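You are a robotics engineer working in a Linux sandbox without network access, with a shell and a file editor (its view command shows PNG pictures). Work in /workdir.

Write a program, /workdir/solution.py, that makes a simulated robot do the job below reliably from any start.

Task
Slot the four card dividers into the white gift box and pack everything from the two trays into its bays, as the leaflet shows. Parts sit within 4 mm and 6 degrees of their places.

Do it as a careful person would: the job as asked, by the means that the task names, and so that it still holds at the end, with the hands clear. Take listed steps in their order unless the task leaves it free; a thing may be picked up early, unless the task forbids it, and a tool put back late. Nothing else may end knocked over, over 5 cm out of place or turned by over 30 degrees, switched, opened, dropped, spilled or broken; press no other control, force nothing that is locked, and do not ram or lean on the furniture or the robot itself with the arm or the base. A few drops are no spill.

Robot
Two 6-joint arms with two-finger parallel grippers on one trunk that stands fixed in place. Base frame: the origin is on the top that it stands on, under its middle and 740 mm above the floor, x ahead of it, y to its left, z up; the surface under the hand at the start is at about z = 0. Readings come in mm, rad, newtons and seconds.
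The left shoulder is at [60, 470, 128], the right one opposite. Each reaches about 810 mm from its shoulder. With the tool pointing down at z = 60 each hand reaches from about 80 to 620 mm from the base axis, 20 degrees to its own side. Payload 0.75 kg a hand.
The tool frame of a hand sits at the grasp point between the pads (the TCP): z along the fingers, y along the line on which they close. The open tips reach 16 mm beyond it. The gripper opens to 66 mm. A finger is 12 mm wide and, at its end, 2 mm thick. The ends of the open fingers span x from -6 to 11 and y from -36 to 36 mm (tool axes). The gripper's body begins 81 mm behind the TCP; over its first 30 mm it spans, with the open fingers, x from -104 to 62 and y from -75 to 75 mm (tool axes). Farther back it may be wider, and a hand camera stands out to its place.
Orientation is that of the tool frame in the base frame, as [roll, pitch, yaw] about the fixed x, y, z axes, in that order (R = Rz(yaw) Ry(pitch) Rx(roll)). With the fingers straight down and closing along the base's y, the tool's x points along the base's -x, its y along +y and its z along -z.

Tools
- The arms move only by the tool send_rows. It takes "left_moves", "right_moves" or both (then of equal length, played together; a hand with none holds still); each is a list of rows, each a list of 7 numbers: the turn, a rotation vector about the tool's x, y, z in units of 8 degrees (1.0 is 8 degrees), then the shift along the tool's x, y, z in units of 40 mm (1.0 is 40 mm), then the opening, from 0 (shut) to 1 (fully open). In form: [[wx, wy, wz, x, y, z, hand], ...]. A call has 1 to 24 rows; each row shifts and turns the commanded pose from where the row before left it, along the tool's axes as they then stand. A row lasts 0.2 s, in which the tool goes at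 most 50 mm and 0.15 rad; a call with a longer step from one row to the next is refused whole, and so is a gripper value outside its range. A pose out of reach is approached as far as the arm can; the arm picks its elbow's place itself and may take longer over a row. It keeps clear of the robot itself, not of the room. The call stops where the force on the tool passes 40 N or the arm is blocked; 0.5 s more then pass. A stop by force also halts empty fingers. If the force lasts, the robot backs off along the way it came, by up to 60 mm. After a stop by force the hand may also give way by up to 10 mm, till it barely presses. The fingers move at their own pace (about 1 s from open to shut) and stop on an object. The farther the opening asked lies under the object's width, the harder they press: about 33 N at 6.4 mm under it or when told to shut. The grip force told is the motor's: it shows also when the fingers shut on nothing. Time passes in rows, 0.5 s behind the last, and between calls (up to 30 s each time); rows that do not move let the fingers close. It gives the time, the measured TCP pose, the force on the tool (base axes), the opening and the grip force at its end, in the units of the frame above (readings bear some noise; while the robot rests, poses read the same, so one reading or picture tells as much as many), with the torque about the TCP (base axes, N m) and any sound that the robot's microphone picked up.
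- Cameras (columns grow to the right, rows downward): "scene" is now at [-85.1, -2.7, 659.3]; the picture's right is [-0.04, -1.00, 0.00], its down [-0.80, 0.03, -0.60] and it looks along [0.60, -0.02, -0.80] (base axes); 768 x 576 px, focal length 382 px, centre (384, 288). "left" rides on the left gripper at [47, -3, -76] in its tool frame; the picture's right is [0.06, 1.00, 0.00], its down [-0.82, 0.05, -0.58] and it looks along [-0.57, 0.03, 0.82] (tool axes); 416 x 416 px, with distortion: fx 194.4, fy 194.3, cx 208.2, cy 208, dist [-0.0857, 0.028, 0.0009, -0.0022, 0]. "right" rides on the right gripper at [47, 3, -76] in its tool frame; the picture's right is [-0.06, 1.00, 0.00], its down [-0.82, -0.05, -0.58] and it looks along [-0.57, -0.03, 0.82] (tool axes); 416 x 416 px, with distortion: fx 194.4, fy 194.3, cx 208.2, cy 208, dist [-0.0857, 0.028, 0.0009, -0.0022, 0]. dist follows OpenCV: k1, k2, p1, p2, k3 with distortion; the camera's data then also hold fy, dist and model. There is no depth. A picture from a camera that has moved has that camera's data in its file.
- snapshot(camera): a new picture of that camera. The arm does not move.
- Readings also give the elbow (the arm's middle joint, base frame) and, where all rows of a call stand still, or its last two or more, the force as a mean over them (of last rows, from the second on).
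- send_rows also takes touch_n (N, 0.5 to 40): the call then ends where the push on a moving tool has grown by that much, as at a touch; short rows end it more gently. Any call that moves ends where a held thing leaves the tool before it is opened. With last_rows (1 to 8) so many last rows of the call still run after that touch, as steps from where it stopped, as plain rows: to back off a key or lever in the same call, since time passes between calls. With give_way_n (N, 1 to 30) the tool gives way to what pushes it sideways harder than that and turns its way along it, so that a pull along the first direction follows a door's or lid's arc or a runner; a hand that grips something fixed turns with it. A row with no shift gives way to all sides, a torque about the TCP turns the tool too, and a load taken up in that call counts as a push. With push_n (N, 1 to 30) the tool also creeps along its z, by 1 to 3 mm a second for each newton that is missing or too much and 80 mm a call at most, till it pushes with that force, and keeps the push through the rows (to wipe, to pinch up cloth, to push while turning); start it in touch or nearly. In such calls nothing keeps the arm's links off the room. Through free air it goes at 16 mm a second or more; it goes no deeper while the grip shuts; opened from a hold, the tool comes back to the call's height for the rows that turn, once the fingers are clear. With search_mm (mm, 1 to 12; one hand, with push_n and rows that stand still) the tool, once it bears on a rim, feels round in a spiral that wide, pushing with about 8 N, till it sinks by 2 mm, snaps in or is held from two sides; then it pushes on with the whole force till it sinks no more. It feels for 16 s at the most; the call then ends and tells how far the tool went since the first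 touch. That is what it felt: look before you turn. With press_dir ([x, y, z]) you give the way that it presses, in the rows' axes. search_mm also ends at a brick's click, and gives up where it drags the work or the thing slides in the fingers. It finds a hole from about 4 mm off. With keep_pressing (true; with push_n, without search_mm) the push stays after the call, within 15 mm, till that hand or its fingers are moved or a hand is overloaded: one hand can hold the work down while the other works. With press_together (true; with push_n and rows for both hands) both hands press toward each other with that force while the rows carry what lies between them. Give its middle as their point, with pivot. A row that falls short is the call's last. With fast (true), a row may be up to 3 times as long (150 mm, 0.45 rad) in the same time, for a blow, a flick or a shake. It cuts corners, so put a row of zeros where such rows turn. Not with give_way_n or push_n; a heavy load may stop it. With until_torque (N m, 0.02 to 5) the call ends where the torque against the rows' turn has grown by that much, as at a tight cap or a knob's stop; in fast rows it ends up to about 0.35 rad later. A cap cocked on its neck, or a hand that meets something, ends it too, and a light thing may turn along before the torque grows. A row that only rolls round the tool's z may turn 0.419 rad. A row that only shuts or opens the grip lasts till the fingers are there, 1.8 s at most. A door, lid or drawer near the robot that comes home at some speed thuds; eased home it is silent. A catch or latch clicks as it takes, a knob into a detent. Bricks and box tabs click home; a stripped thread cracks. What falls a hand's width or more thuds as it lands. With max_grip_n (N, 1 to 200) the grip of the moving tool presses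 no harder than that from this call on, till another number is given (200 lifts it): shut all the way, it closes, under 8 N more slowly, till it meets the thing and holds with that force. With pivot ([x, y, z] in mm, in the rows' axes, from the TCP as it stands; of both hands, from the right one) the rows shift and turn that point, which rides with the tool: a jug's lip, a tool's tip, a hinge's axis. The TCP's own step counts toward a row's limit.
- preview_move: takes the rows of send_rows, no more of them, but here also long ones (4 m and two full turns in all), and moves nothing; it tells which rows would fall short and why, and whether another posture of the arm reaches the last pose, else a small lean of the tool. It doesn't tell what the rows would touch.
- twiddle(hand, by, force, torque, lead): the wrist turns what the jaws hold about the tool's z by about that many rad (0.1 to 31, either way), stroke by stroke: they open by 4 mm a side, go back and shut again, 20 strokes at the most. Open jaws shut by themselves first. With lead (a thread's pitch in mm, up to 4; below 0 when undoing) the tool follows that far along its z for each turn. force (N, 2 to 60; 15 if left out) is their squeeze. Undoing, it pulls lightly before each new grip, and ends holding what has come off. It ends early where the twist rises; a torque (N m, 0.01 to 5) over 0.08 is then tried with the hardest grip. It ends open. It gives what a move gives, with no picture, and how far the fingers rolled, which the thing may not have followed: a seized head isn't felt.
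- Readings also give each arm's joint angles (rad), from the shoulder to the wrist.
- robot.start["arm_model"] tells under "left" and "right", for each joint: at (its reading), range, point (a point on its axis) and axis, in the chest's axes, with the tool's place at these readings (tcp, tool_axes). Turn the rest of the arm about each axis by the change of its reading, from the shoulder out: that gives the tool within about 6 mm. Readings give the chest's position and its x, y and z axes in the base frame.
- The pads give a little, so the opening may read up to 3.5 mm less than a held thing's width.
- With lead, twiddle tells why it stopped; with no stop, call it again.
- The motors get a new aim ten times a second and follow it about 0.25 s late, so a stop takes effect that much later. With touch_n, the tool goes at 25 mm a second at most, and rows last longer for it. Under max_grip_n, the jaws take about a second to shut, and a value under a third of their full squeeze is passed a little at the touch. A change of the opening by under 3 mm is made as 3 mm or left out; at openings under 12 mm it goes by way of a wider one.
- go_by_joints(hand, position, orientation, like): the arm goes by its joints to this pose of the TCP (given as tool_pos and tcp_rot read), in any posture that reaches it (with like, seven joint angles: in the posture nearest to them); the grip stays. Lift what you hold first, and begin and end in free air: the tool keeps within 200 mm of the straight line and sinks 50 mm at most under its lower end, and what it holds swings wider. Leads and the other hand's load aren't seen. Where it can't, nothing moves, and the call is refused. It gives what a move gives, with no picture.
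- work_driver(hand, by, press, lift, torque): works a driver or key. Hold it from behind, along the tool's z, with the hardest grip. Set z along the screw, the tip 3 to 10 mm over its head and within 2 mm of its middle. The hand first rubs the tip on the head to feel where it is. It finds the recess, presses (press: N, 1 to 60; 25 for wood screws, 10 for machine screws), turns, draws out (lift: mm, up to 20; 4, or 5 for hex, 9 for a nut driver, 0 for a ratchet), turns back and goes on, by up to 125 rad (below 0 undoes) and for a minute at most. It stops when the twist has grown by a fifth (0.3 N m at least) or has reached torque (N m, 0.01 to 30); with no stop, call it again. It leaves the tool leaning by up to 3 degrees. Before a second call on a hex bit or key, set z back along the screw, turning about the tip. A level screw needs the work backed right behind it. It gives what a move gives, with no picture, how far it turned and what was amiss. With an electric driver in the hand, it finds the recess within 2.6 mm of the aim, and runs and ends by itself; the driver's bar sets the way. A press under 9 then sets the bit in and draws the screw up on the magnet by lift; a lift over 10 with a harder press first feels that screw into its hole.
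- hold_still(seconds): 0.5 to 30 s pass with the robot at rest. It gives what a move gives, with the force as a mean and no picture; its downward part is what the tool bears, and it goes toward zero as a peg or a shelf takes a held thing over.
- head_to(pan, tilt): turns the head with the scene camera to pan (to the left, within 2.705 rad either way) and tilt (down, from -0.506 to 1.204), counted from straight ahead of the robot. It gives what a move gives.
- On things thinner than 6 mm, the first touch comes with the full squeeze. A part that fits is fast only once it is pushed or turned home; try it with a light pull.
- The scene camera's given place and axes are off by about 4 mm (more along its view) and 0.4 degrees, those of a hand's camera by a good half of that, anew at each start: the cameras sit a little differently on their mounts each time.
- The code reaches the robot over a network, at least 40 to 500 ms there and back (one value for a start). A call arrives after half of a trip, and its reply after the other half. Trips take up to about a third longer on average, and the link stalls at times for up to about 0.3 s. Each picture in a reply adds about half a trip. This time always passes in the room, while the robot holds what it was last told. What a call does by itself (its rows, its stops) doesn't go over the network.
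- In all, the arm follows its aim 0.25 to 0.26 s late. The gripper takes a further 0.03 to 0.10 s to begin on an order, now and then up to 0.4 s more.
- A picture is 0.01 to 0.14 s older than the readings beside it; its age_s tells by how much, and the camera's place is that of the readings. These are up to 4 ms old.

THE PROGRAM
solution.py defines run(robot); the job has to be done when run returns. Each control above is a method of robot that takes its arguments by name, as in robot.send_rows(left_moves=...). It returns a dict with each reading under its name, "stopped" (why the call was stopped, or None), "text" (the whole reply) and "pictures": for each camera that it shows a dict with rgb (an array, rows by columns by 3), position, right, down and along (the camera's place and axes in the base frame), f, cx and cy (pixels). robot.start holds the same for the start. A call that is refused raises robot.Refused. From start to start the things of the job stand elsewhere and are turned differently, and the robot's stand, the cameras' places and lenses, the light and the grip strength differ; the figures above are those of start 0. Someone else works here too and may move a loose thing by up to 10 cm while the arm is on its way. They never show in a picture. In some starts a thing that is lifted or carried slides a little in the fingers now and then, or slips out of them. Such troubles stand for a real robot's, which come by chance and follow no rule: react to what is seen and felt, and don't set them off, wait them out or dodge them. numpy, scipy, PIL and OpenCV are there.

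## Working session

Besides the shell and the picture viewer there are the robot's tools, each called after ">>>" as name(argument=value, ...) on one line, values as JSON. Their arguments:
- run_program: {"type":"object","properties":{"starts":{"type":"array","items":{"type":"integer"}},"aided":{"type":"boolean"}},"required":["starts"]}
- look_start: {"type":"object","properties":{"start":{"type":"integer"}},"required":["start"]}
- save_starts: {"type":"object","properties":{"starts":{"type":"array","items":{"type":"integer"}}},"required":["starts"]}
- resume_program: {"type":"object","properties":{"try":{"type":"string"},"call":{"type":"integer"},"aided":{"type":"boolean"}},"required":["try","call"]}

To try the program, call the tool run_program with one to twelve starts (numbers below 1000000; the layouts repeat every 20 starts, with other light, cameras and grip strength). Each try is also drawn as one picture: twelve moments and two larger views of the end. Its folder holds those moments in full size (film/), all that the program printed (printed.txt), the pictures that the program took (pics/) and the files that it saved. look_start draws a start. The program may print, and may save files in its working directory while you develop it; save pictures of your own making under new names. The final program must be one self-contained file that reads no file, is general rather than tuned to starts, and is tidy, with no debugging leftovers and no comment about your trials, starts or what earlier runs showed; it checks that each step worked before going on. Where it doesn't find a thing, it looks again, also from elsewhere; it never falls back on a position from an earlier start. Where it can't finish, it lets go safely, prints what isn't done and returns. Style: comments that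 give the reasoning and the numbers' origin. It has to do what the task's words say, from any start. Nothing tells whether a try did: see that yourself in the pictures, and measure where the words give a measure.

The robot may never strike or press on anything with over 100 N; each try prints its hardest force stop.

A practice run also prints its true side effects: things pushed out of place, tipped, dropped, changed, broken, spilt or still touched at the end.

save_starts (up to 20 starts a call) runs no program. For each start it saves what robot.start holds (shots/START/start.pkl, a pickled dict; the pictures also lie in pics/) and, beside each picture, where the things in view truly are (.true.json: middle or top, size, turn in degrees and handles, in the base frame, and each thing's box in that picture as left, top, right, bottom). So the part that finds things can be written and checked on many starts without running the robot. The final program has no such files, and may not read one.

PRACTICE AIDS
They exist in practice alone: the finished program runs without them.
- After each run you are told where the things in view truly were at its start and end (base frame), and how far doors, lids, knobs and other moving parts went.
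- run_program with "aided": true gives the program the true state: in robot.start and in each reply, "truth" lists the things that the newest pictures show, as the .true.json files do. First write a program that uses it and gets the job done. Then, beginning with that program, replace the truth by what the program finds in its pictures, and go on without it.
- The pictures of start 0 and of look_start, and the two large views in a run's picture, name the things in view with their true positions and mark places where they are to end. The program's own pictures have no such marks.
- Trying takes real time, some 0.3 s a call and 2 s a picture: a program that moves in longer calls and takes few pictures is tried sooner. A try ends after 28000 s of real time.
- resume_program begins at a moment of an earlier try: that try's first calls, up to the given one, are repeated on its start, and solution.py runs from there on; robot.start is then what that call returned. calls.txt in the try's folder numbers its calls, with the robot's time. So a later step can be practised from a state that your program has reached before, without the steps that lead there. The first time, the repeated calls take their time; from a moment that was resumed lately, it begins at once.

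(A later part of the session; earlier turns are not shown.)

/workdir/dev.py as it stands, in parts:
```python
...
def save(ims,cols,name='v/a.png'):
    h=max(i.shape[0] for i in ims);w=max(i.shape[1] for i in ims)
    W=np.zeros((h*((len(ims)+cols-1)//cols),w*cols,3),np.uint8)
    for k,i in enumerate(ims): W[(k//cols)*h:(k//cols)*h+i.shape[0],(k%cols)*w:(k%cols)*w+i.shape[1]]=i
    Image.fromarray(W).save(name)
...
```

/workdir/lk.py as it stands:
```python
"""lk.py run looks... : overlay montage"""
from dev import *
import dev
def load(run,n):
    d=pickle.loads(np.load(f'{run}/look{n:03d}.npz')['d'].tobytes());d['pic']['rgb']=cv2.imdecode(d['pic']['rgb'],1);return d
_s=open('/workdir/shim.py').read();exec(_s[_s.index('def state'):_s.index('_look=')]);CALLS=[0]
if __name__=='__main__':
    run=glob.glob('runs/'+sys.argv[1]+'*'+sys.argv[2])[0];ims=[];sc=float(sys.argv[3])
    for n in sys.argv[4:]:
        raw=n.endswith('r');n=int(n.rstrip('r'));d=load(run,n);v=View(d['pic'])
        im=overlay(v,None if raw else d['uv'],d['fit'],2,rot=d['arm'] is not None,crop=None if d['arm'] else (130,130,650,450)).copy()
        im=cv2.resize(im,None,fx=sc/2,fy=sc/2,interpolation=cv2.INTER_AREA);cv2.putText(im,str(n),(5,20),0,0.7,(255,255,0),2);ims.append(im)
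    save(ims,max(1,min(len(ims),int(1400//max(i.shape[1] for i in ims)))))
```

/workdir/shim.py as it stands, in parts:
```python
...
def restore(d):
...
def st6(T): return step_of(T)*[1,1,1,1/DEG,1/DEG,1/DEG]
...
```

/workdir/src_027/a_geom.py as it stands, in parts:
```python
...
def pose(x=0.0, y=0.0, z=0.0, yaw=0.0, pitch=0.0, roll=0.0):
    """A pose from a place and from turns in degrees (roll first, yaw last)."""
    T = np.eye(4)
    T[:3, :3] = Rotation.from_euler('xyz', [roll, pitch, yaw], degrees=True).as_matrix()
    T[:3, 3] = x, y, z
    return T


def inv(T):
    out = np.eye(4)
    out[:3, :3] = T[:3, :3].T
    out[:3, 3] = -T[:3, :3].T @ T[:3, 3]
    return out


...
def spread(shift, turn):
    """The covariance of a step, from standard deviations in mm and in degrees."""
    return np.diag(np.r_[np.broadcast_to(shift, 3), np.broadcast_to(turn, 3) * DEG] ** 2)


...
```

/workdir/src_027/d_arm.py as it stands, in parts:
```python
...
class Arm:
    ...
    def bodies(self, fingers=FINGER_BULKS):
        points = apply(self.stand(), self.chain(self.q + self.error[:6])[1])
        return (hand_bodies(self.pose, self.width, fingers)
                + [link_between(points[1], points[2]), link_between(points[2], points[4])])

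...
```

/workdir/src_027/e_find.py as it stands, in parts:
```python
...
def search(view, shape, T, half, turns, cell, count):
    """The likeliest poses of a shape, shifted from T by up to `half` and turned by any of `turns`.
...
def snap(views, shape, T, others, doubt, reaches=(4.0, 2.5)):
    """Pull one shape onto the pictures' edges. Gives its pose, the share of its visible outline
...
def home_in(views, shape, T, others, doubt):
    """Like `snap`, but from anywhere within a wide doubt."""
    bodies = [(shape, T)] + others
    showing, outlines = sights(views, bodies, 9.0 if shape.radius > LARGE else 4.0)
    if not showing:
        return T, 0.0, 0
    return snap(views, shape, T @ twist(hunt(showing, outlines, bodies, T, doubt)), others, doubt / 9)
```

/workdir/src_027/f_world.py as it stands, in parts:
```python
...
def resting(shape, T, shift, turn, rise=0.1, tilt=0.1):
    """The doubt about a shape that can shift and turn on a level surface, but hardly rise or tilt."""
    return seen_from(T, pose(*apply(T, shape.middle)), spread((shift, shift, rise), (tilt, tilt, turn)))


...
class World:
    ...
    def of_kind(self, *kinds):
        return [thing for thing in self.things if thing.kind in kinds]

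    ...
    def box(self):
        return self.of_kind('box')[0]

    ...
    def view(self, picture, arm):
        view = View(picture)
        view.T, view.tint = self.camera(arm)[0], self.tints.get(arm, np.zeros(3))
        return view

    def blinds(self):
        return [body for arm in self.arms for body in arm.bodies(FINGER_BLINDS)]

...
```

```bash
cd /workdir && grep -n "look" runs/027_start23/log.txt | grep -E "^\S*\[387 " | cut -c1-150; grep "look" runs/027_start22/log.txt | grep -E "^\[624 " | cut -c1-150; awk '/look over/,0' runs/027_start23/log.txt | cut -c1-140 | head -50; cat src/e_find.py src/f_world.py
```

```text
291:[387 694s] look 135 left fit 0.75 innov 0.1 0.01 
292:[387 694s] look 136 right fit 0.72 innov 0.4 0.26 
[624 1085s] look 203 left fit 0.68 innov 0.1 0.03 
[624 1085s] look 204 right fit 0.75 innov 0.2 0.27 
[1395 2518s] == look over
[1398 2527s] look 424 left fit 0.76 innov 0.5 0.23 
[1398 2527s]  follow box 0.75/441 on 0.76 TRUE [ 0.   0.  30.9] yaw 0 tilt 0 est [-0.  0. 31.]
[1400 2530s] look 425 left fit 0.79 innov 0.5 0.11 
[1400 2530s]  follow box 0.78/465 on 0.79 TRUE [ 0.   0.  30.9] yaw 0 tilt 0 est [ 0. -0. 31.]
[1403 2539s] look 426 right fit 0.81 innov 0.5 0.08 tea:0.16
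[1403 2539s]  follow box 0.85/363 on 0.77 TRUE [ 0.   0.  30.9] yaw 0 tilt 0 est [ 0.  0. 31.]
[1405 2543s] look 427 right fit 0.80 innov 0.2 0.07 
[1405 2543s]  follow box 0.81/430 on 0.79 TRUE [ 0.   0.  30.9] yaw 0 tilt 0 est [ 0.  0. 31.]
[1409 2550s] look 428 scene fit 0.82 innov 0.7 0.05 
[1409 2550s] FINAL box [0. 0. 0. 0. 0. 0.] 0.83
[1409 2550s] FINAL dental kit [35.1 18.3  4.5 -0.6  0.4 -0.4] 0.00
[1409 2550s] FINAL comb [ 34.3 -12.    4.3  -0.5   0.5   0.1] 0.05
[1409 2550s] FINAL cotton buds [ 34.2 -41.5   3.7  -0.4   0.2   0. ] 0.00
[1409 2550s] FINAL tube [33.4 58.   3.3 -0.4 -0.4  1.6] 0.90
[1409 2550s] FINAL tube [ 31.3 102.6   3.5  -0.5  -0.5   4. ] 0.88
[1409 2550s] FINAL insert [-60.  -92.9   4.    0.1  -0.3  -0.3] 0.82
[1409 2550s] FINAL long divider [-25.9   0.7   4.3   0.   -1.8  -0. ] 0.90
[1409 2550s] FINAL short divider [ 0.3 81.7  4.3  0.6 -0.   0.3] 0.81
[1409 2550s] FINAL short divider [ 0.2 34.5  4.1 -0.1  0.1  0.1] 0.69
[1409 2550s] FINAL short divider [  0.2 -57.4   4.1  -1.    0.1  -0.1] 0.58
[1409 2550s] FINAL charger [-60.1  56.6   4.1   0.5  -0.1   0.1] 1.00
[1409 2550s] FINAL towel [ 32.7 -32.6  20.6  -0.    0.5   0.1] 0.87
[1409 2550s] FINAL battery [  34.3 -108.5    3.7   -0.4    0.3   -1. ] 0.94
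[1409 2550s] FINAL bottle [-60.6 -77.6   4.1   0.1   0.   -0. ] 0.84
[1409 2550s] FINAL charger [-61.3 104.4   4.1   0.1  -0.1   0.1] 0.93
[1409 2550s] FINAL bottle [ -60.9 -108.9    4.    -0.    -0.2    0. ] 0.80
[1409 2550s] FINAL cable [-60.1  11.9   3.9   0.1   0.6   0. ] 0.74
[1409 2550s] FINAL towel [33.1 10.8 20.4  0.2  0.5 -0.1] 0.84
[1409 2550s] FINAL tea [-59.6 -33.4   4.   -0.6   0.1  -0.5] 0.27
[1409 2550s] FINAL battery [ 33.4 -77.4   3.8  -0.1   0.    0. ] 0.49


# ----------------------------------------------------------------------------
# Finding a thing in a picture
# ----------------------------------------------------------------------------
def likeness(seen, colour):
    """How well colours match (0 to 1), from their logs. Shade and blur may darken and dull one."""
    bright = (seen - colour).mean(-1)
    seen, colour = seen - seen.mean(-1, keepdims=True), colour - colour.mean(-1, keepdims=True)
    vivid = np.clip((seen * colour).sum(-1) / ((colour ** 2).sum(-1) + 1e-6), 0.55, 1.25)
    hue = ((seen - vivid[..., None] * colour) ** 2).sum(-1)
    return np.exp(-0.5 * (hue / 0.2 ** 2 + (bright / np.where(bright > 0, 0.4, 0.55)) ** 2))


def agreement(view, outline, fit, number):
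    """The share of a body's outline that is there, less if it has the wrong colour."""
    own = outline.owners == number
    colour = likeness(outline.seen(view)[own], outline.colours[own]).mean()
    return fit[outline.body == number].mean() * min(1.0, colour / 0.65)


def search(view, shape, T, half, turns, cell, count):
    """The likeliest poses of a shape, shifted from T by up to `half` and turned by any of `turns`.

    A pose scores where the shape's colour lies just inside its outline and not just outside.
    Seen on level planes, a shift of the shape is a shift of the picture, which makes that quick.
    """
    n, pad = int(half / cell), int((1.3 * shape.radius + 12) / cell)
    grid = np.arange(-n - pad, n + pad + 1) * cell
    middle = apply(T, shape.middle)
    plane = np.stack(np.meshgrid(grid + middle[0], grid + middle[1], [0.0], indexing='ij'), -1)[:, :, 0]
    logs, maps, best, best_turn = {}, {}, np.zeros((2 * n + 1,) * 2, np.float32), np.zeros((2 * n + 1,) * 2)
    for turn in turns:
        body = [(shape, about(middle, pose(yaw=turn)) @ T)]
        spacing = shape.radius * view.f[0] / np.linalg.norm(view.T[:3, 3] - middle) / 9
        outline = Outline(view, body, [0], spacing)
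        points = outline.points(body)
        points[:, 2] = np.round(points[:, 2] / (3 * cell)) * 3 * cell
        uv = view.project(points)
        to_plane = np.linalg.inv(np.stack([view.project(points + axis) - uv for axis in np.eye(3)[:2]], 2))
        sides = [points[:, :2] - middle[:2] + np.einsum('nij,nj->ni', to_plane, outline.uv - uv + k * outline.normal)
                 for k in (-1.4, 1.4)]
        sides = np.clip(np.round(np.array(sides) / cell).astype(int) + pad, 0, 2 * pad)
        total, full = np.zeros_like(best), 1e-6
        for side, i in zip(*np.nonzero(outline.owners == 0)):
            colour, height = outline.colours[side, i], points[i, 2]
            key = (height, *np.round(colour / 0.3))
            if height not in logs:
                logs[height] = np.log(sample(view.smooth, view.project(plane + (0, 0, height)))) - view.tint
            if key not in maps:
                maps[key] = likeness(logs[height], colour).astype(np.float32)
            (a, b), (c, d) = sides[side, i], sides[1 - side, i]
            total += maps[key][a:a + 2 * n + 1, b:b + 2 * n + 1] - maps[key][c:c + 2 * n + 1, d:d + 2 * n + 1]
            full += 1 if outline.owners[1 - side, i] else 1 - likeness(outline.colours[1 - side, i], colour)
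        best_turn[total / full > best] = turn
        best = np.maximum(best, total / full)
    peaks = np.argwhere((best == cv2.dilate(best, np.ones((5, 5)))) & (best > 0))
    peaks = peaks[np.argsort(-best[peaks[:, 0], peaks[:, 1]])[:count]]
    return [(best[i, j], pose((i - n) * cell, (j - n) * cell) @ about(middle, pose(yaw=best_turn[i, j])) @ T)
            for i, j in peaks]


def hunt(views, outlines, bodies, frame, doubt):
    """The step of a frame that best lays outlines, moving with it, on the edges in their pictures.

    Many steps within the doubt are tried; each round closes in on the best ones with less blur.
    """
    random, mean, cloud = np.random.default_rng(0), np.zeros(6), 1.5 * doubt
    for blur, count in ((4.0, 4000), (3.0, 1000), (2.0, 600), (1.3, 600)):
        steps = random.multivariate_normal(mean, cloud, count)
        turns, scores = Rotation.from_rotvec(-steps[:, 3:]).as_matrix(), []
        for view, outline in zip(views, outlines):
            log = np.log(cv2.GaussianBlur(view.smooth, (0, 0), blur / 2))
            points = apply(inv(frame), outline.points(bodies)) @ turns + steps[:, None, :3]
            uv = view.pixel(apply(inv(view.T) @ frame, points))
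            change = sample(log, uv + blur * outline.normal) - sample(log, uv - blur * outline.normal)
            score = np.clip((change * outline.change).sum(2) / np.maximum(outline.contrast, 0.3), -0.6, 0.6)
            scores.append(score * view.sees(uv))
        score = np.hstack(scores).mean(1) - 0.001 * (steps @ np.linalg.inv(doubt) * steps).sum(1)
        best = steps[np.argsort(-score)[:12]]
        mean, cloud = best[:4].mean(0), 1.5 * np.cov(best.T) + 0.03 * cloud
    return mean


def sights(views, bodies, spacing):
    """The views that show enough of the first body, and its outlines in them."""
    outlines = [Outline(view, bodies, [0], spacing) for view in views]
    enough = [len(outline.uv) >= 8 for outline in outlines]
    return list(itertools.compress(views, enough)), list(itertools.compress(outlines, enough))


def snap(views, shape, T, others, doubt, reaches=(4.0, 2.5)):
    """Pull one shape onto the pictures' edges. Gives its pose, the share of its visible outline
    that is there (and in the right colour), and the number of points on that outline."""
    first, information = T, np.linalg.inv(doubt)
    for reach in reaches:
        bodies = [(shape, T)] + others
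        views, outlines = sights(views, bodies, 2.0)
        if not views:
            return T, 0.0, 0
        design = np.vstack([outline.motion(view, bodies)[0] for view, outline in zip(views, outlines)])
        places, worth = np.hstack([outline.find_edges(view, reach) for view, outline in zip(views, outlines)])
        step, _, fit = settle(design, places, worth, information, step_of(inv(T) @ first),
                              np.maximum(0.7, reach * np.array([0.5, 0.35, 0.25])))
        T = T @ twist(step)
    total, ends = 0.0, np.cumsum([len(outline.uv) for outline in outlines])
    for view, outline, part in zip(views, outlines, np.split(fit, ends)):
        outline.motion(view, [(shape, T)] + others)
        total += agreement(view, outline, part, 0) * len(part)
    return T, total / len(fit), len(fit)


def home_in(views, shape, T, others, doubt):
    """Like `snap`, but from anywhere within a wide doubt."""
    bodies = [(shape, T)] + others
    showing, outlines = sights(views, bodies, 9.0 if shape.radius > LARGE else 4.0)
    if not showing:
        return T, 0.0, 0
    return snap(views, shape, T @ twist(hunt(showing, outlines, bodies, T, doubt)), others, doubt / 9)


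# ----------------------------------------------------------------------------
# What is believed about the arms, the cameras and the things: one Kalman filter
# ----------------------------------------------------------------------------
class Place:
    """A pose, `local`, on a holder: an arm, a thing, or None for the room."""

    def __init__(self, holder, local):
        self.holder, self.local = holder, local

    @property
    def pose(self):
        return self.local if self.holder is None else self.holder.pose @ self.local


class Thing(Place):
    def __init__(self, kind, at):
        super().__init__(None, np.eye(4))
        self.kind, self.shape, self.at = kind, SHAPES[kind], at
        self.match, self.points = 1.0, 0  # how the last picture agreed, and on how many points
        self.lost, self.grip = False, None

    @property
    def body(self):
        return self.shape, self.pose

    @property
    def middle(self):
        return apply(self.pose, self.shape.middle)

    def rides_on(self, other):
        return self is other or (isinstance(self.holder, Thing) and self.holder.rides_on(other))


def resting(shape, T, shift, turn, rise=0.1, tilt=0.1):
    """The doubt about a shape that can shift and turn on a level surface, but hardly rise or tilt."""
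    return seen_from(T, pose(*apply(T, shape.middle)), spread((shift, shift, rise), (tilt, tilt, turn)))


def in_fingers(thing, slide, swivel):
    """The doubt about a held thing, which can only slide and swivel in the plane of the pads."""
    return seen_from(thing.local, np.eye(4), spread((slide, slide / 20, slide), (swivel / 20, swivel, swivel / 20)))


def pierces_wall(corners):
    """Whether some of a thing's corners, in the box's axes, lie well inside its walls and some outside."""
    outside = (np.abs(corners[corners[:, 2] < RIM - 3, :2]) - (BOX_X, BOX_Y)).max(1)
    return (outside < -5).any() and (outside > 1).any()


SLACK = spread(0.6, 0.2)             # what joint offsets leave unexplained of a hand's pose
MOUNT = spread((2.5, 2.5, 4), 0.25)  # how far a hand's camera sits from its given place
HEAD = 48                            # the scene camera's place in the state, after the arms'


class World:
    def __init__(self, start):
        self.arms = [Arm('left', start, 0), Arm('right', start, 24)]
        self.head = View(start['pictures']['scene']).T
        self.things, self.tints = [], {}
        # The wrist joints carry most of the 2 to 6 degrees by which a hand is misread.
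        arm = block_diag(np.diag((np.array([1.2, 1.2, 1.2, 4, 2.5, 3.5]) * DEG) ** 2),
                         spread(4, 0.8), MOUNT, SLACK)
        self.doubt = block_diag(arm, arm, spread((4, 4, 7), 0.45))
        for arm in self.arms:
            # All the same, the fingertips lie within some millimetres of their reading.
            self.learn(self.sway(arm)[:3], np.zeros(3), 7.0 ** 2 * np.eye(3))

    def add(self, kind, T):
        thing = Thing(kind, len(self.doubt))
        self.doubt = block_diag(self.doubt, np.zeros((6, 6)))
        self.stand(thing, T, resting(thing.shape, T, 5, 3, 0.2, 0.15))
        self.things.append(thing)

    def of_kind(self, *kinds):
        return [thing for thing in self.things if thing.kind in kinds]

    @property
    def box(self):
        return self.of_kind('box')[0]

    def known(self, *without):
        """The things whose places are known, but for some and for what rides on those."""
        without = [*without, *(thing for thing in self.things if thing.lost)]
        return [thing for thing in self.things if not any(thing.rides_on(other) for other in without)]

    def bodies(self, *without):
        return [thing.body for thing in self.known(*without)]

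    def loaded(self, thing):
        """The shape of a thing together with what rides on it."""
        parts = [other for other in self.things if other is thing or (other.rides_on(thing) and not other.lost)]
        return joined([(part.shape, inv(thing.pose) @ part.pose) for part in parts]) if parts[1:] else thing.shape

    def support(self, thing, least=25):
        """How the last picture agreed with a thing and its load; 1 if it showed too few points of them."""
        parts = [other for other in self.known() if other.rides_on(thing)]
        points = sum(part.points for part in parts)
        return sum(part.match * part.points for part in parts) / points if points > least else 1.0

    def ground(self, point):
        """The tray or the box that lies under a point, if any."""
        for thing in self.known():
            if thing.kind in FURNITURE and (np.abs(apply(inv(thing.pose), point)) < thing.shape.high)[:2].all():
                return thing
        return None

    def level(self, shape, T):
        """The height of the surface under a shape: a tray's floor, the box's, or the table."""
        return 0.0 if self.ground(apply(T, shape.middle)) is None else FLOOR

    def is_free(self, shape, T, *without):
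        """Two things can't stand in one place, but rough poses may overlap a little. Bottles stand in the insert."""
        for thing in self.known(*without) if shape.radius < LARGE else ():
            if thing.kind == 'box' and pierces_wall(apply(inv(thing.pose) @ T, shape.corners)):
                return False
            if thing.kind in FURNITURE or (thing.kind == 'insert' and shape.is_round):
                continue
            offset = np.abs(apply(inv(thing.pose) @ T, shape.middle) - thing.shape.middle)
            if (offset < (thing.shape.high - thing.shape.low) / 2 + 3).all() or gap([(shape, T)], [thing.body], 0) < -4:
                return False
        return True

    def block(self, at):
        return np.eye(6, len(self.doubt), at)

    def sway(self, part):
        """The step of an arm's tool or of a thing, in its own axes, for a step of the state."""
        if part is None:
            return np.zeros((6, len(self.doubt)))
        if isinstance(part, Thing):
            return self.block(part.at) + adjoint(inv(part.local)) @ self.sway(part.holder)
        return (part.jacobian(part.q + part.error[:6])[1] @ self.block(part.at)
                + adjoint(inv(part.pose) @ part.foot) @ self.block(part.at + 6) + self.block(part.at + 18))

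    def camera(self, arm):
        """The pose and the sway of an arm's camera, or of the scene camera for None."""
        if arm is None:
            return self.head, self.block(HEAD)
        return arm.camera(), adjoint(inv(arm.mount)) @ self.sway(arm) + self.block(arm.at + 12)

    def shift(self, step):
        for arm in self.arms:
            arm.error += step[arm.at:arm.at + 24]
            arm.pose = arm.true(arm.q)
        self.head = self.head @ twist(step[HEAD:HEAD + 6])
        for thing in self.things:
            thing.local = thing.local @ twist(step[thing.at:thing.at + 6])

    def learn(self, design, news, noise):
        gain = np.linalg.solve(design @ self.doubt @ design.T + noise, design @ self.doubt).T
        self.shift(gain @ news)
        self.doubt -= gain @ design @ self.doubt
        self.doubt = (self.doubt + self.doubt.T) / 2

    def loosen(self, at, doubt, keep=1.0):
        """Add doubt to six numbers of the state, and keep only a share of what was known of them."""
        self.doubt[at:at + 6] *= keep
        self.doubt[:, at:at + 6] *= keep
        self.doubt[at:at + 6, at:at + 6] += doubt

    def moved(self, arm, before):
        """An arm's slack belongs to a posture; it fades over about 150 mm or 40 degrees."""
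        distance, angle = apart(before, arm.pose)
        keep = np.exp(-distance / 150 - angle / 40)
        self.loosen(arm.at + 18, (1 - keep ** 2) * SLACK, keep)
        arm.error[18:] *= keep
        arm.pose = arm.true(arm.q)

    def hand_over(self, thing, holder):
        """From now on the thing rides with another holder."""
        change, sway, T = np.eye(len(self.doubt)), self.sway(thing), thing.pose
        thing.holder, thing.local = holder, T if holder is None else inv(holder.pose) @ T
        change[thing.at:thing.at + 6] = sway - adjoint(inv(thing.local)) @ self.sway(holder)
        self.doubt = change @ self.doubt @ change.T

    def put(self, thing, holder, local, doubt):
        """Believe a thing to be somewhere new, whatever was believed before."""
        thing.holder, thing.local, thing.lost = holder, local, False
        self.loosen(thing.at, doubt, 0.0)

    def stand(self, thing, T, doubt):
        """Believe a thing to rest at a pose, and to ride with what lies under it."""
        holder = None if thing.kind in FURNITURE else self.ground(apply(T, thing.shape.middle))
        self.put(thing, holder, T if holder is None else inv(holder.pose) @ T, doubt)

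    def view(self, picture, arm):
        view = View(picture)
        view.T, view.tint = self.camera(arm)[0], self.tints.get(arm, np.zeros(3))
        return view

    def blinds(self):
        return [body for arm in self.arms for body in arm.bodies(FINGER_BLINDS)]

    def rough_step(self, view, arm, things):
        """Where a camera's pose is much in doubt, the step of the state that brings it near."""
        bodies = [thing.body for thing in things] + self.blinds()
        sway = self.camera(arm)[1]
        doubt = sway @ self.doubt @ sway.T + spread(3, 0.2)
        step = hunt([view], [Outline(view, bodies, range(len(things)), 9.0)], bodies, view.T, doubt)
        return self.doubt @ sway.T @ np.linalg.solve(doubt, -step)

    def fit(self, view, arm, things, rough):
        """Fit the state to the edges of some things, and note how each of them agrees.

        Gives the step that was made and the doubt that is left.
        """
        information, total = np.linalg.inv(self.doubt), np.zeros(len(self.doubt))
        if rough:
            total = self.rough_step(view, arm, things)
            self.shift(total)
        view.fit = 0.0
        for thing in things:
            thing.match, thing.points = 0.0, 0
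        for limit in (9, 6, 4, 3) if rough else (12, 6, 3):
            view.T, camera_sway = self.camera(arm)
            bodies = [thing.body for thing in things] + self.blinds()
            outline = Outline(view, bodies, range(len(things)))
            if len(outline.uv) < 10:
                return total, self.doubt
            of_body, of_camera = outline.motion(view, bodies)
            design = of_camera @ camera_sway
            for number, thing in enumerate(things):
                design[outline.body == number] += of_body[outline.body == number] @ self.sway(thing)
            reach = np.clip(1.5 + 2.5 * np.sqrt((design @ self.doubt * design).sum(1)), 2, limit)
            # From close by, the errors of the shapes count for more than those of the picture.
            finest = np.maximum(0.7, 1.2 * np.linalg.norm(of_body[:, :3], axis=1))
            widths = [np.maximum(finest, reach * share) for share in (0.5, 0.4, 0.3, 0.22)]
            step, normal, fit = settle(design, *outline.find_edges(view, reach), information, -total, widths)
            self.shift(step)
            total = total + step
        view.T, view.fit = self.camera(arm)[0], fit.mean()
        outline.motion(view, [thing.body for thing in things] + self.blinds())
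        light = outline.colours.min(2) > np.log(60)
        if light.any() and view.fit > 0.45:
            view.tint = view.tint + 0.7 * np.median((outline.seen(view) - outline.colours)[light], axis=0)
        for number in np.unique(outline.body):
            things[number].match = agreement(view, outline, fit, number)
            things[number].points = (outline.body == number).sum()
        doubt = np.linalg.inv(normal)
        return total, (doubt + doubt.T) / 2

    def look(self, picture, arm, rough=False):
        """Learn from one picture. A thing that plainly isn't there is left out, lest it mislead."""
        things = self.known()
        for thing in things:
            # No shape is exact, so many pictures must not add up to certainty.
            self.loosen(thing.at, spread((0.1, 0.1, 0.02), (0.02, 0.02, 0.05)))
        self.loosen(HEAD if arm is None else arm.at + 18, spread(0.1, 0.03))
        view = self.view(picture, arm)
        step, doubt = self.fit(view, arm, things, rough)
        there = self.known(*(thing for thing in things if self.support(thing) < (0.3 if thing.kind in FURNITURE else 0.2)))
        if 0 < len(there) < len(things) and not rough:
            self.shift(-step)
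            view = self.view(picture, arm)
            doubt = self.fit(view, arm, there, rough)[1]
        self.doubt, self.tints[arm] = doubt, view.tint
        return view

    def look_together(self, pictures, arms):
        """Learn from the pictures of several hands, and note how each thing agrees with all of them."""
        views, sums = [], np.zeros((len(self.things), 2))
        for picture, arm in zip(pictures, arms):
            views.append(self.look(picture, arm))
            sums += [(thing.match * thing.points, thing.points) for thing in self.things]
        for thing, (total, points) in zip(self.things, sums):
            thing.match, thing.points = total / max(points, 1), points
        return views

    def chase(self, views, thing, doubt, guesses=()):
        """Seek a thing within a wide doubt of its pose and of other guesses. Believe only a far better match."""
        shape, others = self.loaded(thing), self.bodies(thing) + self.blinds()
        before = snap(views, shape, thing.pose, others, spread(0.3, 0.2), [2.5])[1]
        least, best = max(0.4, before + 0.18), None
        for T in [thing.pose, *guesses] if before < (0.7 if guesses else 0.6) else ():
            T, match, points = home_in(views, shape, T, others, doubt)
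            sunk = thing.kind not in FURNITURE and lowest(shape, T) < self.level(shape, T) - 2.5
            if match > least and points >= 25 and not sunk and self.is_free(thing.shape, T, thing):
                least, best = match, T
        if best is not None:
            thing.local = thing.local @ inv(thing.pose) @ best
            self.loosen(thing.at, doubt / 25)
        return best is not None

    def align_fingers(self, pictures, arm):
        """The open fingers' tips show how the camera sits on the hand. Tells whether they were made out.

        In the mean of several pictures the fingers stay sharp while the background fades.
        """
        view = View(dict(pictures[0], rgb=np.mean([picture['rgb'] for picture in pictures], axis=0)))
        fingers, step = hand_bodies(pose(z=1000), OPEN, FINGERS)[:2], np.zeros(6)
        for reach in (None, 6, 3, 2):
            view.T = pose(z=1000) @ arm.mount @ twist(step)
            outline = Outline(view, fingers, [0, 1], 1.5)
            outline.keep((outline.local[:, 2] > -20) & (outline.owners < 0).any(0))
            if reach is None:
                step -= hunt([view], [outline], fingers, view.T, MOUNT)
                continue
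            more, normal, fit = settle(outline.motion(view, fingers)[1], *outline.find_edges(view, reach),
                                       np.linalg.inv(MOUNT), -step, np.maximum(0.7, reach * np.array([0.5, 0.35, 0.25])))
            step += more
        if fit.mean() > 0.85:
            self.learn(self.block(arm.at + 12), step - arm.error[12:18], np.linalg.inv(normal) + spread(0.3, 0.1))
        return fit.mean() > 0.85
```

```bash
cd /workdir && export OMP_NUM_THREADS=1 OPENBLAS_NUM_THREADS=1; cat lz3.py | head -30; rm -f v/a.png; python3 lk.py 027 start23 1.6 135 136; cp v/a.png v/b.png; python3 lk.py 027 start22 1.6 203 204; python3 -c "
from PIL import Image
a=Image.open('v/a.png');b=Image.open('v/b.png');W=Image.new('RGB',(a.width,a.height*2));W.paste(b,(0,0));W.paste(a,(0,a.height));W.save('v/a.png')"
```

```text
"""lz3.py kind size run:start:look[r]... : zoom on a resting thing with its outline at the TRUE pose"""
from lk import *
from lz2 import N
def true_pose(d,w,t):
    tr=d['truth'];tr=tr['things'] if isinstance(tr,dict) else tr
    c=[x for x in tr or [] if x['name']==N.get(t.kind,t.kind)];b=[x for x in tr or [] if x['name']==N['box']]
    if not c: return None
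    x=min(c,key=lambda x:np.linalg.norm(x['centre']-t.middle));p=np.array(x['centre'])-((b[0]['centre']-w.box.middle) if b else 0)
    if np.linalg.norm(p-t.middle)>12 or x['tilt']>3 or not b: return None
    yaw=yaw_of(t.pose)+(x['yaw']+180-yaw_of(t.pose))%180-90
    return pose(p[0],p[1],w.level(t.shape,t.pose)+(apply(t.holder.pose,t.local[:3,3]*(1,1,0))[2] if isinstance(t.holder,Thing) and t.holder.kind in FURNITURE else 0),yaw)
if __name__=='__main__':
  kind,size=sys.argv[1].replace('_',' '),int(sys.argv[2]);ims=[]
  for a in sys.argv[3:]:
    r,s,n=a.split(':');raw=n.endswith('r');n=int(n.rstrip('r'));d=load(f'runs/{r}_start{s}',n);w=restore(d['after']);arm=next((x for x in w.arms if x.side==d['arm']),None)
    v=w.view(d['pic'],arm);t=max(w.of_kind(kind),key=lambda t:t.points+1000*isinstance(t.holder,Arm));T=None if isinstance(t.holder,Arm) else true_pose(d,w,t)
    if T is None: T=t.pose
    print(a,st6(inv(T)@t.pose),T[2,3])
    B=[(t.shape,T)]+w.bodies(t)+w.blinds();o=Outline(v,B,[0],2.0);o.motion(v,B);p,wo=o.find_edges(v,2.0);fit=(wo*np.exp(-0.5*(p/0.9)**2)).max(1)
    lo,hi=o.uv.min(0),o.uv.max(0);c=(lo+hi)/2;h=(hi-lo).max()/2+10;k=size/(2*h)
    im=cv2.warpAffine(v.rgb,np.array([[k,0,-(c[0]-h)*k],[0,k,-(c[1]-h)*k]]),(size,size),flags=cv2.INTER_CUBIC)
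    im=np.clip(255*(im/255.)**0.7,0,255).astype(np.uint8)
    for q,g in zip([] if raw else o.uv,fit): cv2.circle(im,tuple(int(x) for x in np.round((q-c+h)*k*16)),18,(0,220,0) if g>0.4 else (255,0,0),-1,cv2.LINE_AA,4)
    im=im[::-1,::-1].copy() if arm else im;cv2.putText(im,f'{s}:{n}',(5,20),0,0.6,(255,255,0),2);ims.append(im)
  save(ims,max(1,min(len(ims),1400//size)))
```

View /workdir/v/a.png

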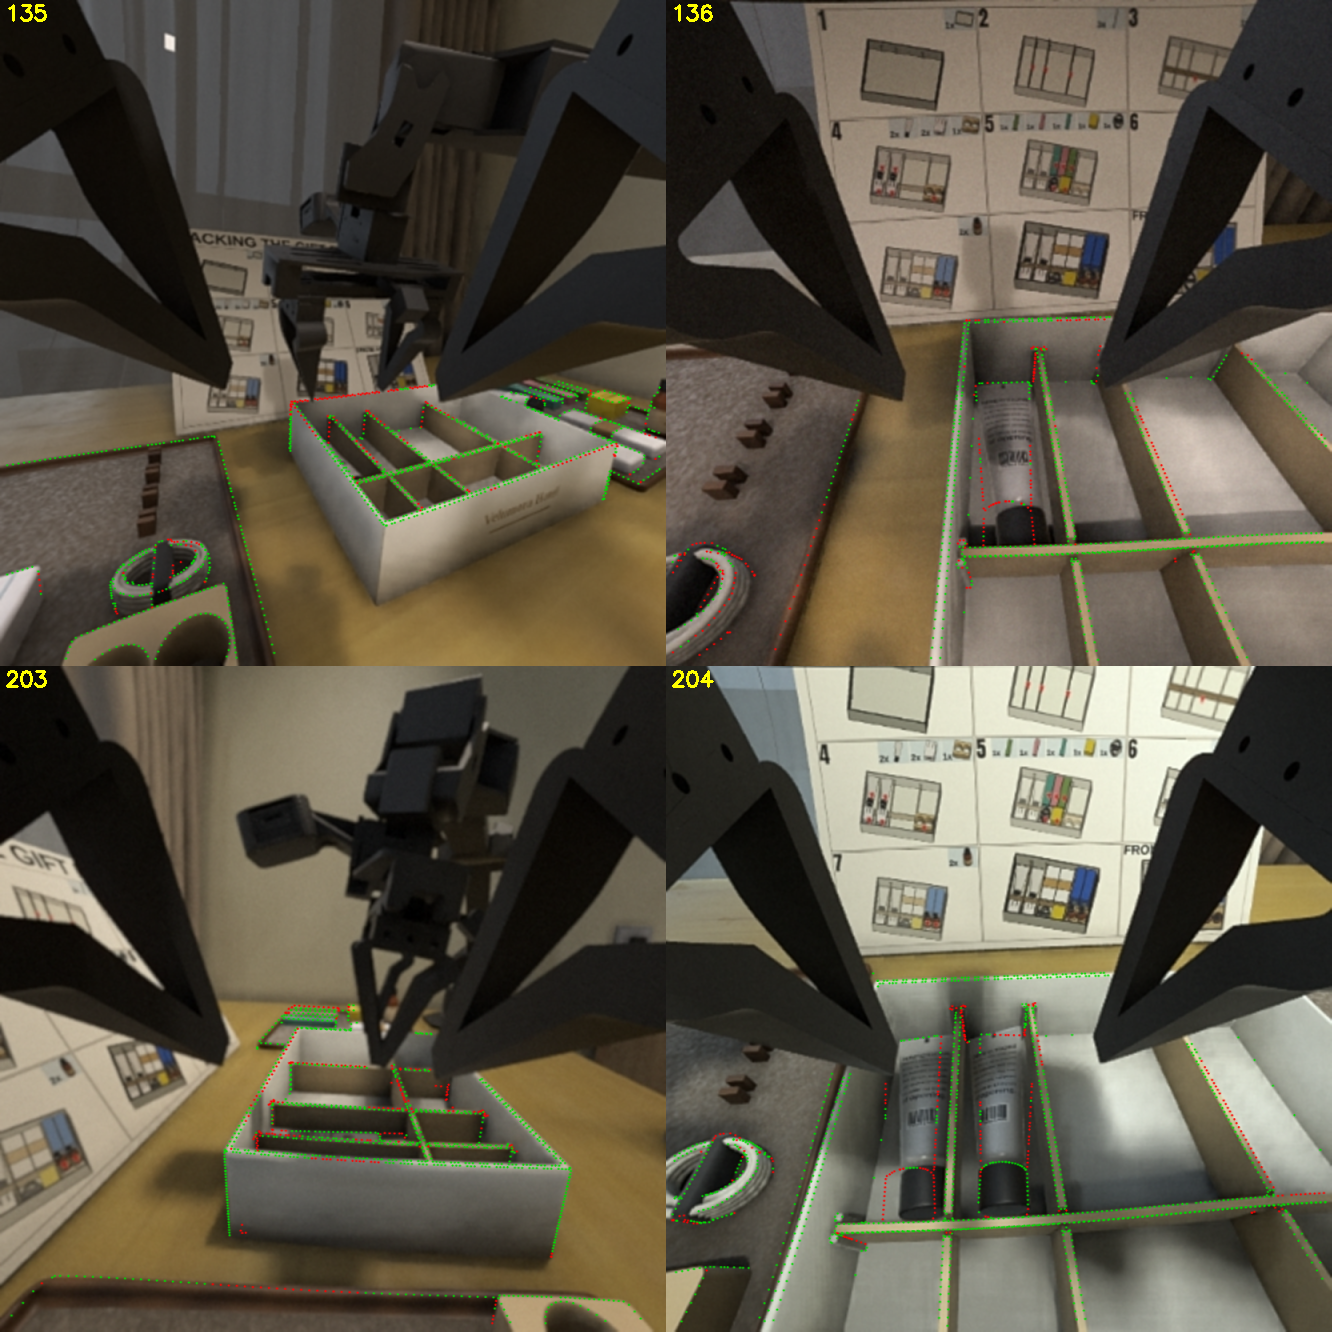

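```bash
cd /workdir && export OMP_NUM_THREADS=1 OPENBLAS_NUM_THREADS=1; cat > t66.py <<'E'
from lk import *
def at(run,n):
    d=load('runs/'+run,n);w=restore(d['after']);arm=next((x for x in w.arms if x.side==d['arm']),None);return w,w.view(d['pic'],arm)
for run,n,y0,true in (('027_start23',136,105,(30.6,101.5,3)),('027_start22',204,105,(33.3,100,5))):
    w,v=at(run,n);t=min(w.of_kind('tube'),key=lambda t:abs(t.local[1,3]-y0));oth=w.bodies(t)+w.blinds();B=w.box.pose
    print('believed',st6(t.local),snap([v],t.shape,t.pose,oth,spread(.3,.2),[2.5])[1:])
    T=B@pose(true[0],true[1],4,true[2]);r=snap([v],t.shape,T,oth,resting(t.shape,T,1,1));print('true',st6(inv(B)@r[0]),r[1:])
    for dd in ((5,5,4,7),(5,5,.3,.5),(3,3,.3,.5)):
        t0=time.time();r=home_in([v],t.shape,t.pose,oth,resting(t.shape,t.pose,*dd));print(dd,st6(inv(B)@r[0]),r[1:],'%.2fs'%(time.time()-t0))
    for y,a in itertools.product((-4,0,4),(-4,0,4)):
        t0=time.time();T=t.pose@pose(0,y,0,a);r=snap([v],t.shape,T,oth,resting(t.shape,T,2,2));print('  ',y,a,st6(inv(B)@r[0]),'%.2f'%r[1],r[2],'%.2fs'%(time.time()-t0))
E
python3 t66.py; cat runs/027_start*/log.txt runs/025_start*/log.txt | grep -E "PLACED|EASED" | python3 -c "
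import sys,re,collections,numpy as np
D=collections.defaultdict(list)
for l in sys.stdin:
    m=re.search(r'(PLACED|EASED) (.*) (\d\.\d\d)/(\d+)',l);D[m[2]].append(float(m[3]))
for k,v in D.items(): print(k,len(v),np.sort(v)[:6],np.median(v))
"; cat src/b_view.py | sed -n 60,178p
```

```text
believed [ 32.94 106.37   3.76   0.     0.34   0.04] (np.float64(0.32598589536743244), 112)
true [ 31.14 102.15   4.01   0.    -0.05   3.45] (np.float64(0.8576641849996116), 113)
(5, 5, 4, 7) [ 31.01 121.15  -2.81  -2.04  -9.88  -1.27] (np.float64(0.5937958190790605), 77) 0.07s
(5, 5, 0.3, 0.5) [ 32.2  119.15   3.58  -0.2    0.65   1.28] (np.float64(0.31653555320349475), 75) 0.06s
(3, 3, 0.3, 0.5) [ 32.13 118.64   3.61  -0.37   0.7    1.19] (np.float64(0.29511667268991887), 76) 0.06s
   -4 -4 [ 32.78 101.94   3.76  -0.02   0.36  -2.29] 0.45 113 0.01s
   -4 0 [ 31.1  102.15   3.77  -0.01   0.27   3.35] 0.84 113 0.01s
   -4 4 [ 31.14 102.15   3.77   0.02   0.27   3.45] 0.83 114 0.01s
   0 -4 [ 33.13 106.22   3.75  -0.03   0.39  -0.7 ] 0.32 112 0.01s
   0 0 [ 33.14 105.39   3.75   0.     0.39   0.2 ] 0.34 109 0.01s
   0 4 [ 32.83 104.9    3.75   0.03   0.37   0.94] 0.36 108 0.01s
   4 -4 [ 32.06 109.73   3.77  -0.01   0.32  -5.07] 0.25 110 0.01s
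   4 0 [ 32.72 108.54   3.75  -0.     0.37   1.18] 0.26 117 0.01s
   4 4 [ 32.99 108.21   3.75   0.02   0.39   3.53] 0.32 107 0.01s
believed [ 33.14 108.08   5.65  -0.67  -0.47   7.25] (np.float64(0.21936831207323282), 115)
true [ 34.62 100.76   4.03  -0.    -0.04   6.57] (np.float64(0.798578010522334), 88)
(5, 5, 4, 7) [ 38.1  102.03  -2.1   -1.12  -3.05   5.61] (np.float64(0.8510803593760788), 99) 0.07s
(5, 5, 0.3, 0.5) [ 34.3  100.52   5.35  -0.57  -0.44   6.83] (np.float64(0.8387945440374994), 85) 0.06s
(3, 3, 0.3, 0.5) [ 34.33 100.47   5.33  -0.62  -0.44   6.71] (np.float64(0.842678830423691), 87) 0.06s
   -4 -4 [ 34.08 100.77   5.68  -0.65  -0.5    6.43] 0.71 110 0.01s
   -4 0 [ 34.14 100.7    5.68  -0.67  -0.44   6.81] 0.78 101 0.01s
   -4 4 [ 33.8  102.91   5.69  -0.68  -0.42  10.13] 0.65 98 0.01s
   0 -4 [ 33.18 107.01   5.64  -0.66  -0.5    5.15] 0.23 115 0.01s
   0 0 [ 33.1  106.68   5.64  -0.67  -0.49  10.79] 0.33 115 0.01s
   0 4 [ 33.12 106.45   5.64  -0.69  -0.44  12.61] 0.42 111 0.01s
   4 -4 [ 32.53 112.76   5.6   -0.66  -0.5    3.6 ] 0.17 126 0.01s
   4 0 [ 32.59 110.16   5.59  -0.67  -0.47   8.3 ] 0.21 118 0.01s
   4 4 [ 32.05 110.66   5.59  -0.69  -0.48  16.04] 0.40 113 0.01s
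short divider 76 [0.59 0.61 0.62 0.66 0.67 0.68] 0.81
long divider 18 [0.86 0.88 0.89 0.89 0.89 0.89] 0.915
tube 81 [0.28 0.33 0.39 0.42 0.47 0.51] 0.71
charger 50 [0.69 0.7  0.72 0.73 0.74 0.75] 0.84
insert 32 [0.67 0.68 0.7  0.72 0.79 0.8 ] 0.865
dental kit 44 [0.54 0.55 0.57 0.59 0.6  0.64] 0.815
cotton buds 44 [0.1  0.61 0.71 0.71 0.72 0.72] 0.815
comb 16 [0.7  0.7  0.75 0.76 0.78 0.8 ] 0.83
cable 42 [0.5  0.51 0.53 0.53 0.53 0.54] 0.61
tea 19 [0.41 0.42 0.44 0.45 0.46 0.48] 0.57
towel 55 [0.83 0.84 0.84 0.84 0.84 0.85] 0.91
battery 60 [0.03 0.61 0.62 0.63 0.63 0.64] 0.875
bottle 30 [0.45 0.45 0.48 0.49 0.49 0.5 ] 0.575
    share = (size < 0.53) * bright ** 4 / (bright ** 4 + np.clip(size, 1e-4, 0.15) ** 4)
    return unit(hue + share * bright) / np.sqrt(3)


class Outline:
    """Points on the visible edges of the wanted bodies, as a view should show them.

    For each point: its body, its place on that body, its pixel, the edge's normal in the
    picture, and the colours and bodies expected before and behind the edge along that normal.
    """

    def __init__(self, view, bodies, wanted, spacing=3.0):
        origin, rows = view.T[:3, 3], []
        for number in wanted:
            shape, T = bodies[number]
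            e = shape.edges
            sight = e[:, :3] - apply(inv(T), origin)
            front1, front2 = (sight * e[:, 7:10]).sum(1) < 0, (sight * e[:, 10:13]).sum(1) < 0
            crease = (e[:, 7:10] * e[:, 10:13]).sum(1) < 0.6
            index = np.flatnonzero((front1 != front2) | (crease & front1))
            to_camera = inv(view.T) @ T
            P, tangent = apply(to_camera, e[index, :3]), e[index, 3:6] @ to_camera[:3, :3].T
            uv = view.pixel(P)
            run = (view.pixel(P + 0.1 * tangent) - uv) * 10
            length = np.linalg.norm(run, axis=1) * e[index, 6] * ((P[:, 2] > 15) & view.sees(uv))
            keep = np.diff(np.floor(np.r_[0, np.cumsum(length)] / spacing)) > 0
            rows.append(np.c_[np.full(len(P), number), index, e[index, :3], P, tangent, uv, unit(run)][keep])
        rows = np.vstack(rows)
        body, P, uv = rows[:, 0].astype(int), rows[:, 5:8], rows[:, 11:13]
        normal = np.c_[-rows[:, 14], rows[:, 13]]
        across = unit(np.cross(P, rows[:, 8:11]))
        across *= np.sign(((view.pixel(P + 0.1 * across) - uv) * normal).sum(1))[:, None]
        # One ray meets the edge, and one passes 0.6 px to either side of it.
        rays = np.vstack([unit(unit(P) + side * 0.6 / view.f[0] * across) for side in (0, -1, 1)])
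        rays = rays @ view.T[:3, :3].T
        depth, owner, colour, up = (np.array(np.split(values, 3)) for values in cast(bodies, origin, rays))
        distance = np.linalg.norm(P, axis=1)
        # What lies close behind the edge of a light top face is in the thing's shade: darker by a third, as measured.
        shady = (np.abs(depth[1:] - distance - 32) < 28) & (up[:0:-1] > 0.6) & (colour[:0:-1].mean(2) > np.log(110))
        colour[1:][shady] -= 0.35
        change = telling_change(colour[2] - colour[1])
        contrast = (change * (colour[2] - colour[1])).sum(1)
        keep = (depth[0] > distance - 0.8) & (contrast > 0.08) & (owner[1:] == body).any(0)
        # Where a thing stands on something, its edge is lost in the shade of the corner.
        foot = (rows[:, 4] < 1.5) & (depth[1:].max(0) < distance + 5)
        keep &= ~foot
        self.body, self.index, self.local = body[keep], rows[keep, 1].astype(int), rows[keep, 2:5]
        self.uv, self.normal = uv[keep], normal[keep]
        self.colours, self.owners = colour[1:, keep], owner[1:, keep]
        self.change, self.contrast = change[keep], contrast[keep]

    def keep(self, which):
        for name in ('body', 'index', 'local', 'uv', 'normal', 'change', 'contrast'):
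            setattr(self, name, getattr(self, name)[which])
        self.colours, self.owners = self.colours[:, which], self.owners[:, which]

    def points(self, bodies):
        poses = np.array([T for _, T in bodies])[self.body]
        return np.einsum('nij,nj->ni', poses[:, :3, :3], self.local) + poses[:, :3, 3]

    def motion(self, view, bodies):
        """Project anew; tell how far each point moves along its normal for a step of its body
        and for one of the camera."""
        P = apply(inv(view.T), self.points(bodies))
        self.uv = view.pixel(P)
        pull = np.stack([((view.pixel(P + 0.05 * axis) - self.uv) * self.normal).sum(1) / 0.05
                         for axis in np.eye(3)], 1)
        turns = np.array([T[:3, :3] for _, T in bodies])[self.body]
        on_body = np.einsum('nji,nj->ni', turns, pull @ view.T[:3, :3].T)
        by_turn = np.cross(self.local, on_body)
        by_turn[np.array([shape.is_round for shape, _ in bodies])[self.body], 2] = 0
        return np.c_[on_body, by_turn], -np.c_[pull, np.cross(P, pull)]

    def seen(self, view):
        """The log of the colours that the picture has on both sides of each point."""
        return np.log(sample(view.smooth, np.stack([self.uv + k * self.normal for k in (-1.5, 1.5)]))) - view.tint

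    def find_edges(self, view, reach):
        """Up to four edges within reach px of each point: their offsets and worth (0 to 1)."""
        reach = np.broadcast_to(reach, len(self.uv))[:, None]
        far = np.ceil(reach.max(initial=1.0)) + 1
        offsets = np.arange(-far, far + 0.1, 0.5)
        along = np.c_[self.normal[:, 1], -self.normal[:, 0]]
        line = self.uv[:, None] + self.normal[:, None] * offsets[:, None]
        profile = sum(sample(view.smooth, line + along[:, None] * k) for k in (-1.2, 0, 1.2)) / 3
        # Blur acts on the plain values, so they place an edge; their log weighs it, in shade too.
        plain, log = (np.einsum('nkc,nc->nk', values, self.change) for values in (profile, np.log(profile)))
        slope = plain[:, 2:] - plain[:, :-2]
        before, here, after = slope[:, :-2], slope[:, 1:-1], slope[:, 2:]
        bend = np.minimum(before - 2 * here + after, -1e-9)
        place = offsets[2:-2] + 0.25 * np.clip((before - after) / bend, -1, 1)
        # A sharp edge spreads over about 3 px, and shade may take half of its contrast.
        strong = np.clip(self.contrast / 7, 0.025, 0.09)[:, None]
        worth = np.clip((log[:, 3:-1] - log[:, 1:-3] - 0.008) / strong, 0, 1)
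        worth *= (here >= before) & (here > after) & (np.abs(place) <= reach) & view.sees(line[:, 2:-2], 1)
        best = np.argsort(-worth * (1 - 0.05 * np.abs(place) / reach), axis=1)[:, :4]
        return np.take_along_axis(place, best, 1), np.take_along_axis(worth, best, 1)


def settle(design, places, worth, information, offset, widths):
    """Robust least squares: the step that puts the points on edges found near them.

    Each point is shared among its edges by how well they agree; the width of that agreement
    shrinks from pass to pass. `information` and `offset` are the prior: the weight of, and the
    way back to, what was believed before. Also gives the new information and each point's fit.
    """
    step = np.zeros(design.shape[1])
    for width in widths:
        width = np.broadcast_to(width, len(places))
        miss = places - (design @ step)[:, None]
        share = worth * np.exp(-0.5 * (miss / width[:, None]) ** 2)
        share /= share.sum(1, keepdims=True) + 0.25
        # Errors along one edge go together: seven points count as one of 0.4 px.
        weight = share.sum(1) / (7 * np.maximum(0.4, 0.5 * width) ** 2)
        aim = (share * places).sum(1) / (share.sum(1) + 1e-9)
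        normal = design.T @ (design * weight[:, None]) + information
        step = np.linalg.solve(normal, design.T @ (weight * aim) + information @ offset)
    miss = places - (design @ step)[:, None]
    return step, normal, (worth * np.exp(-0.5 * (miss / 0.9) ** 2)).max(1, initial=0)
```

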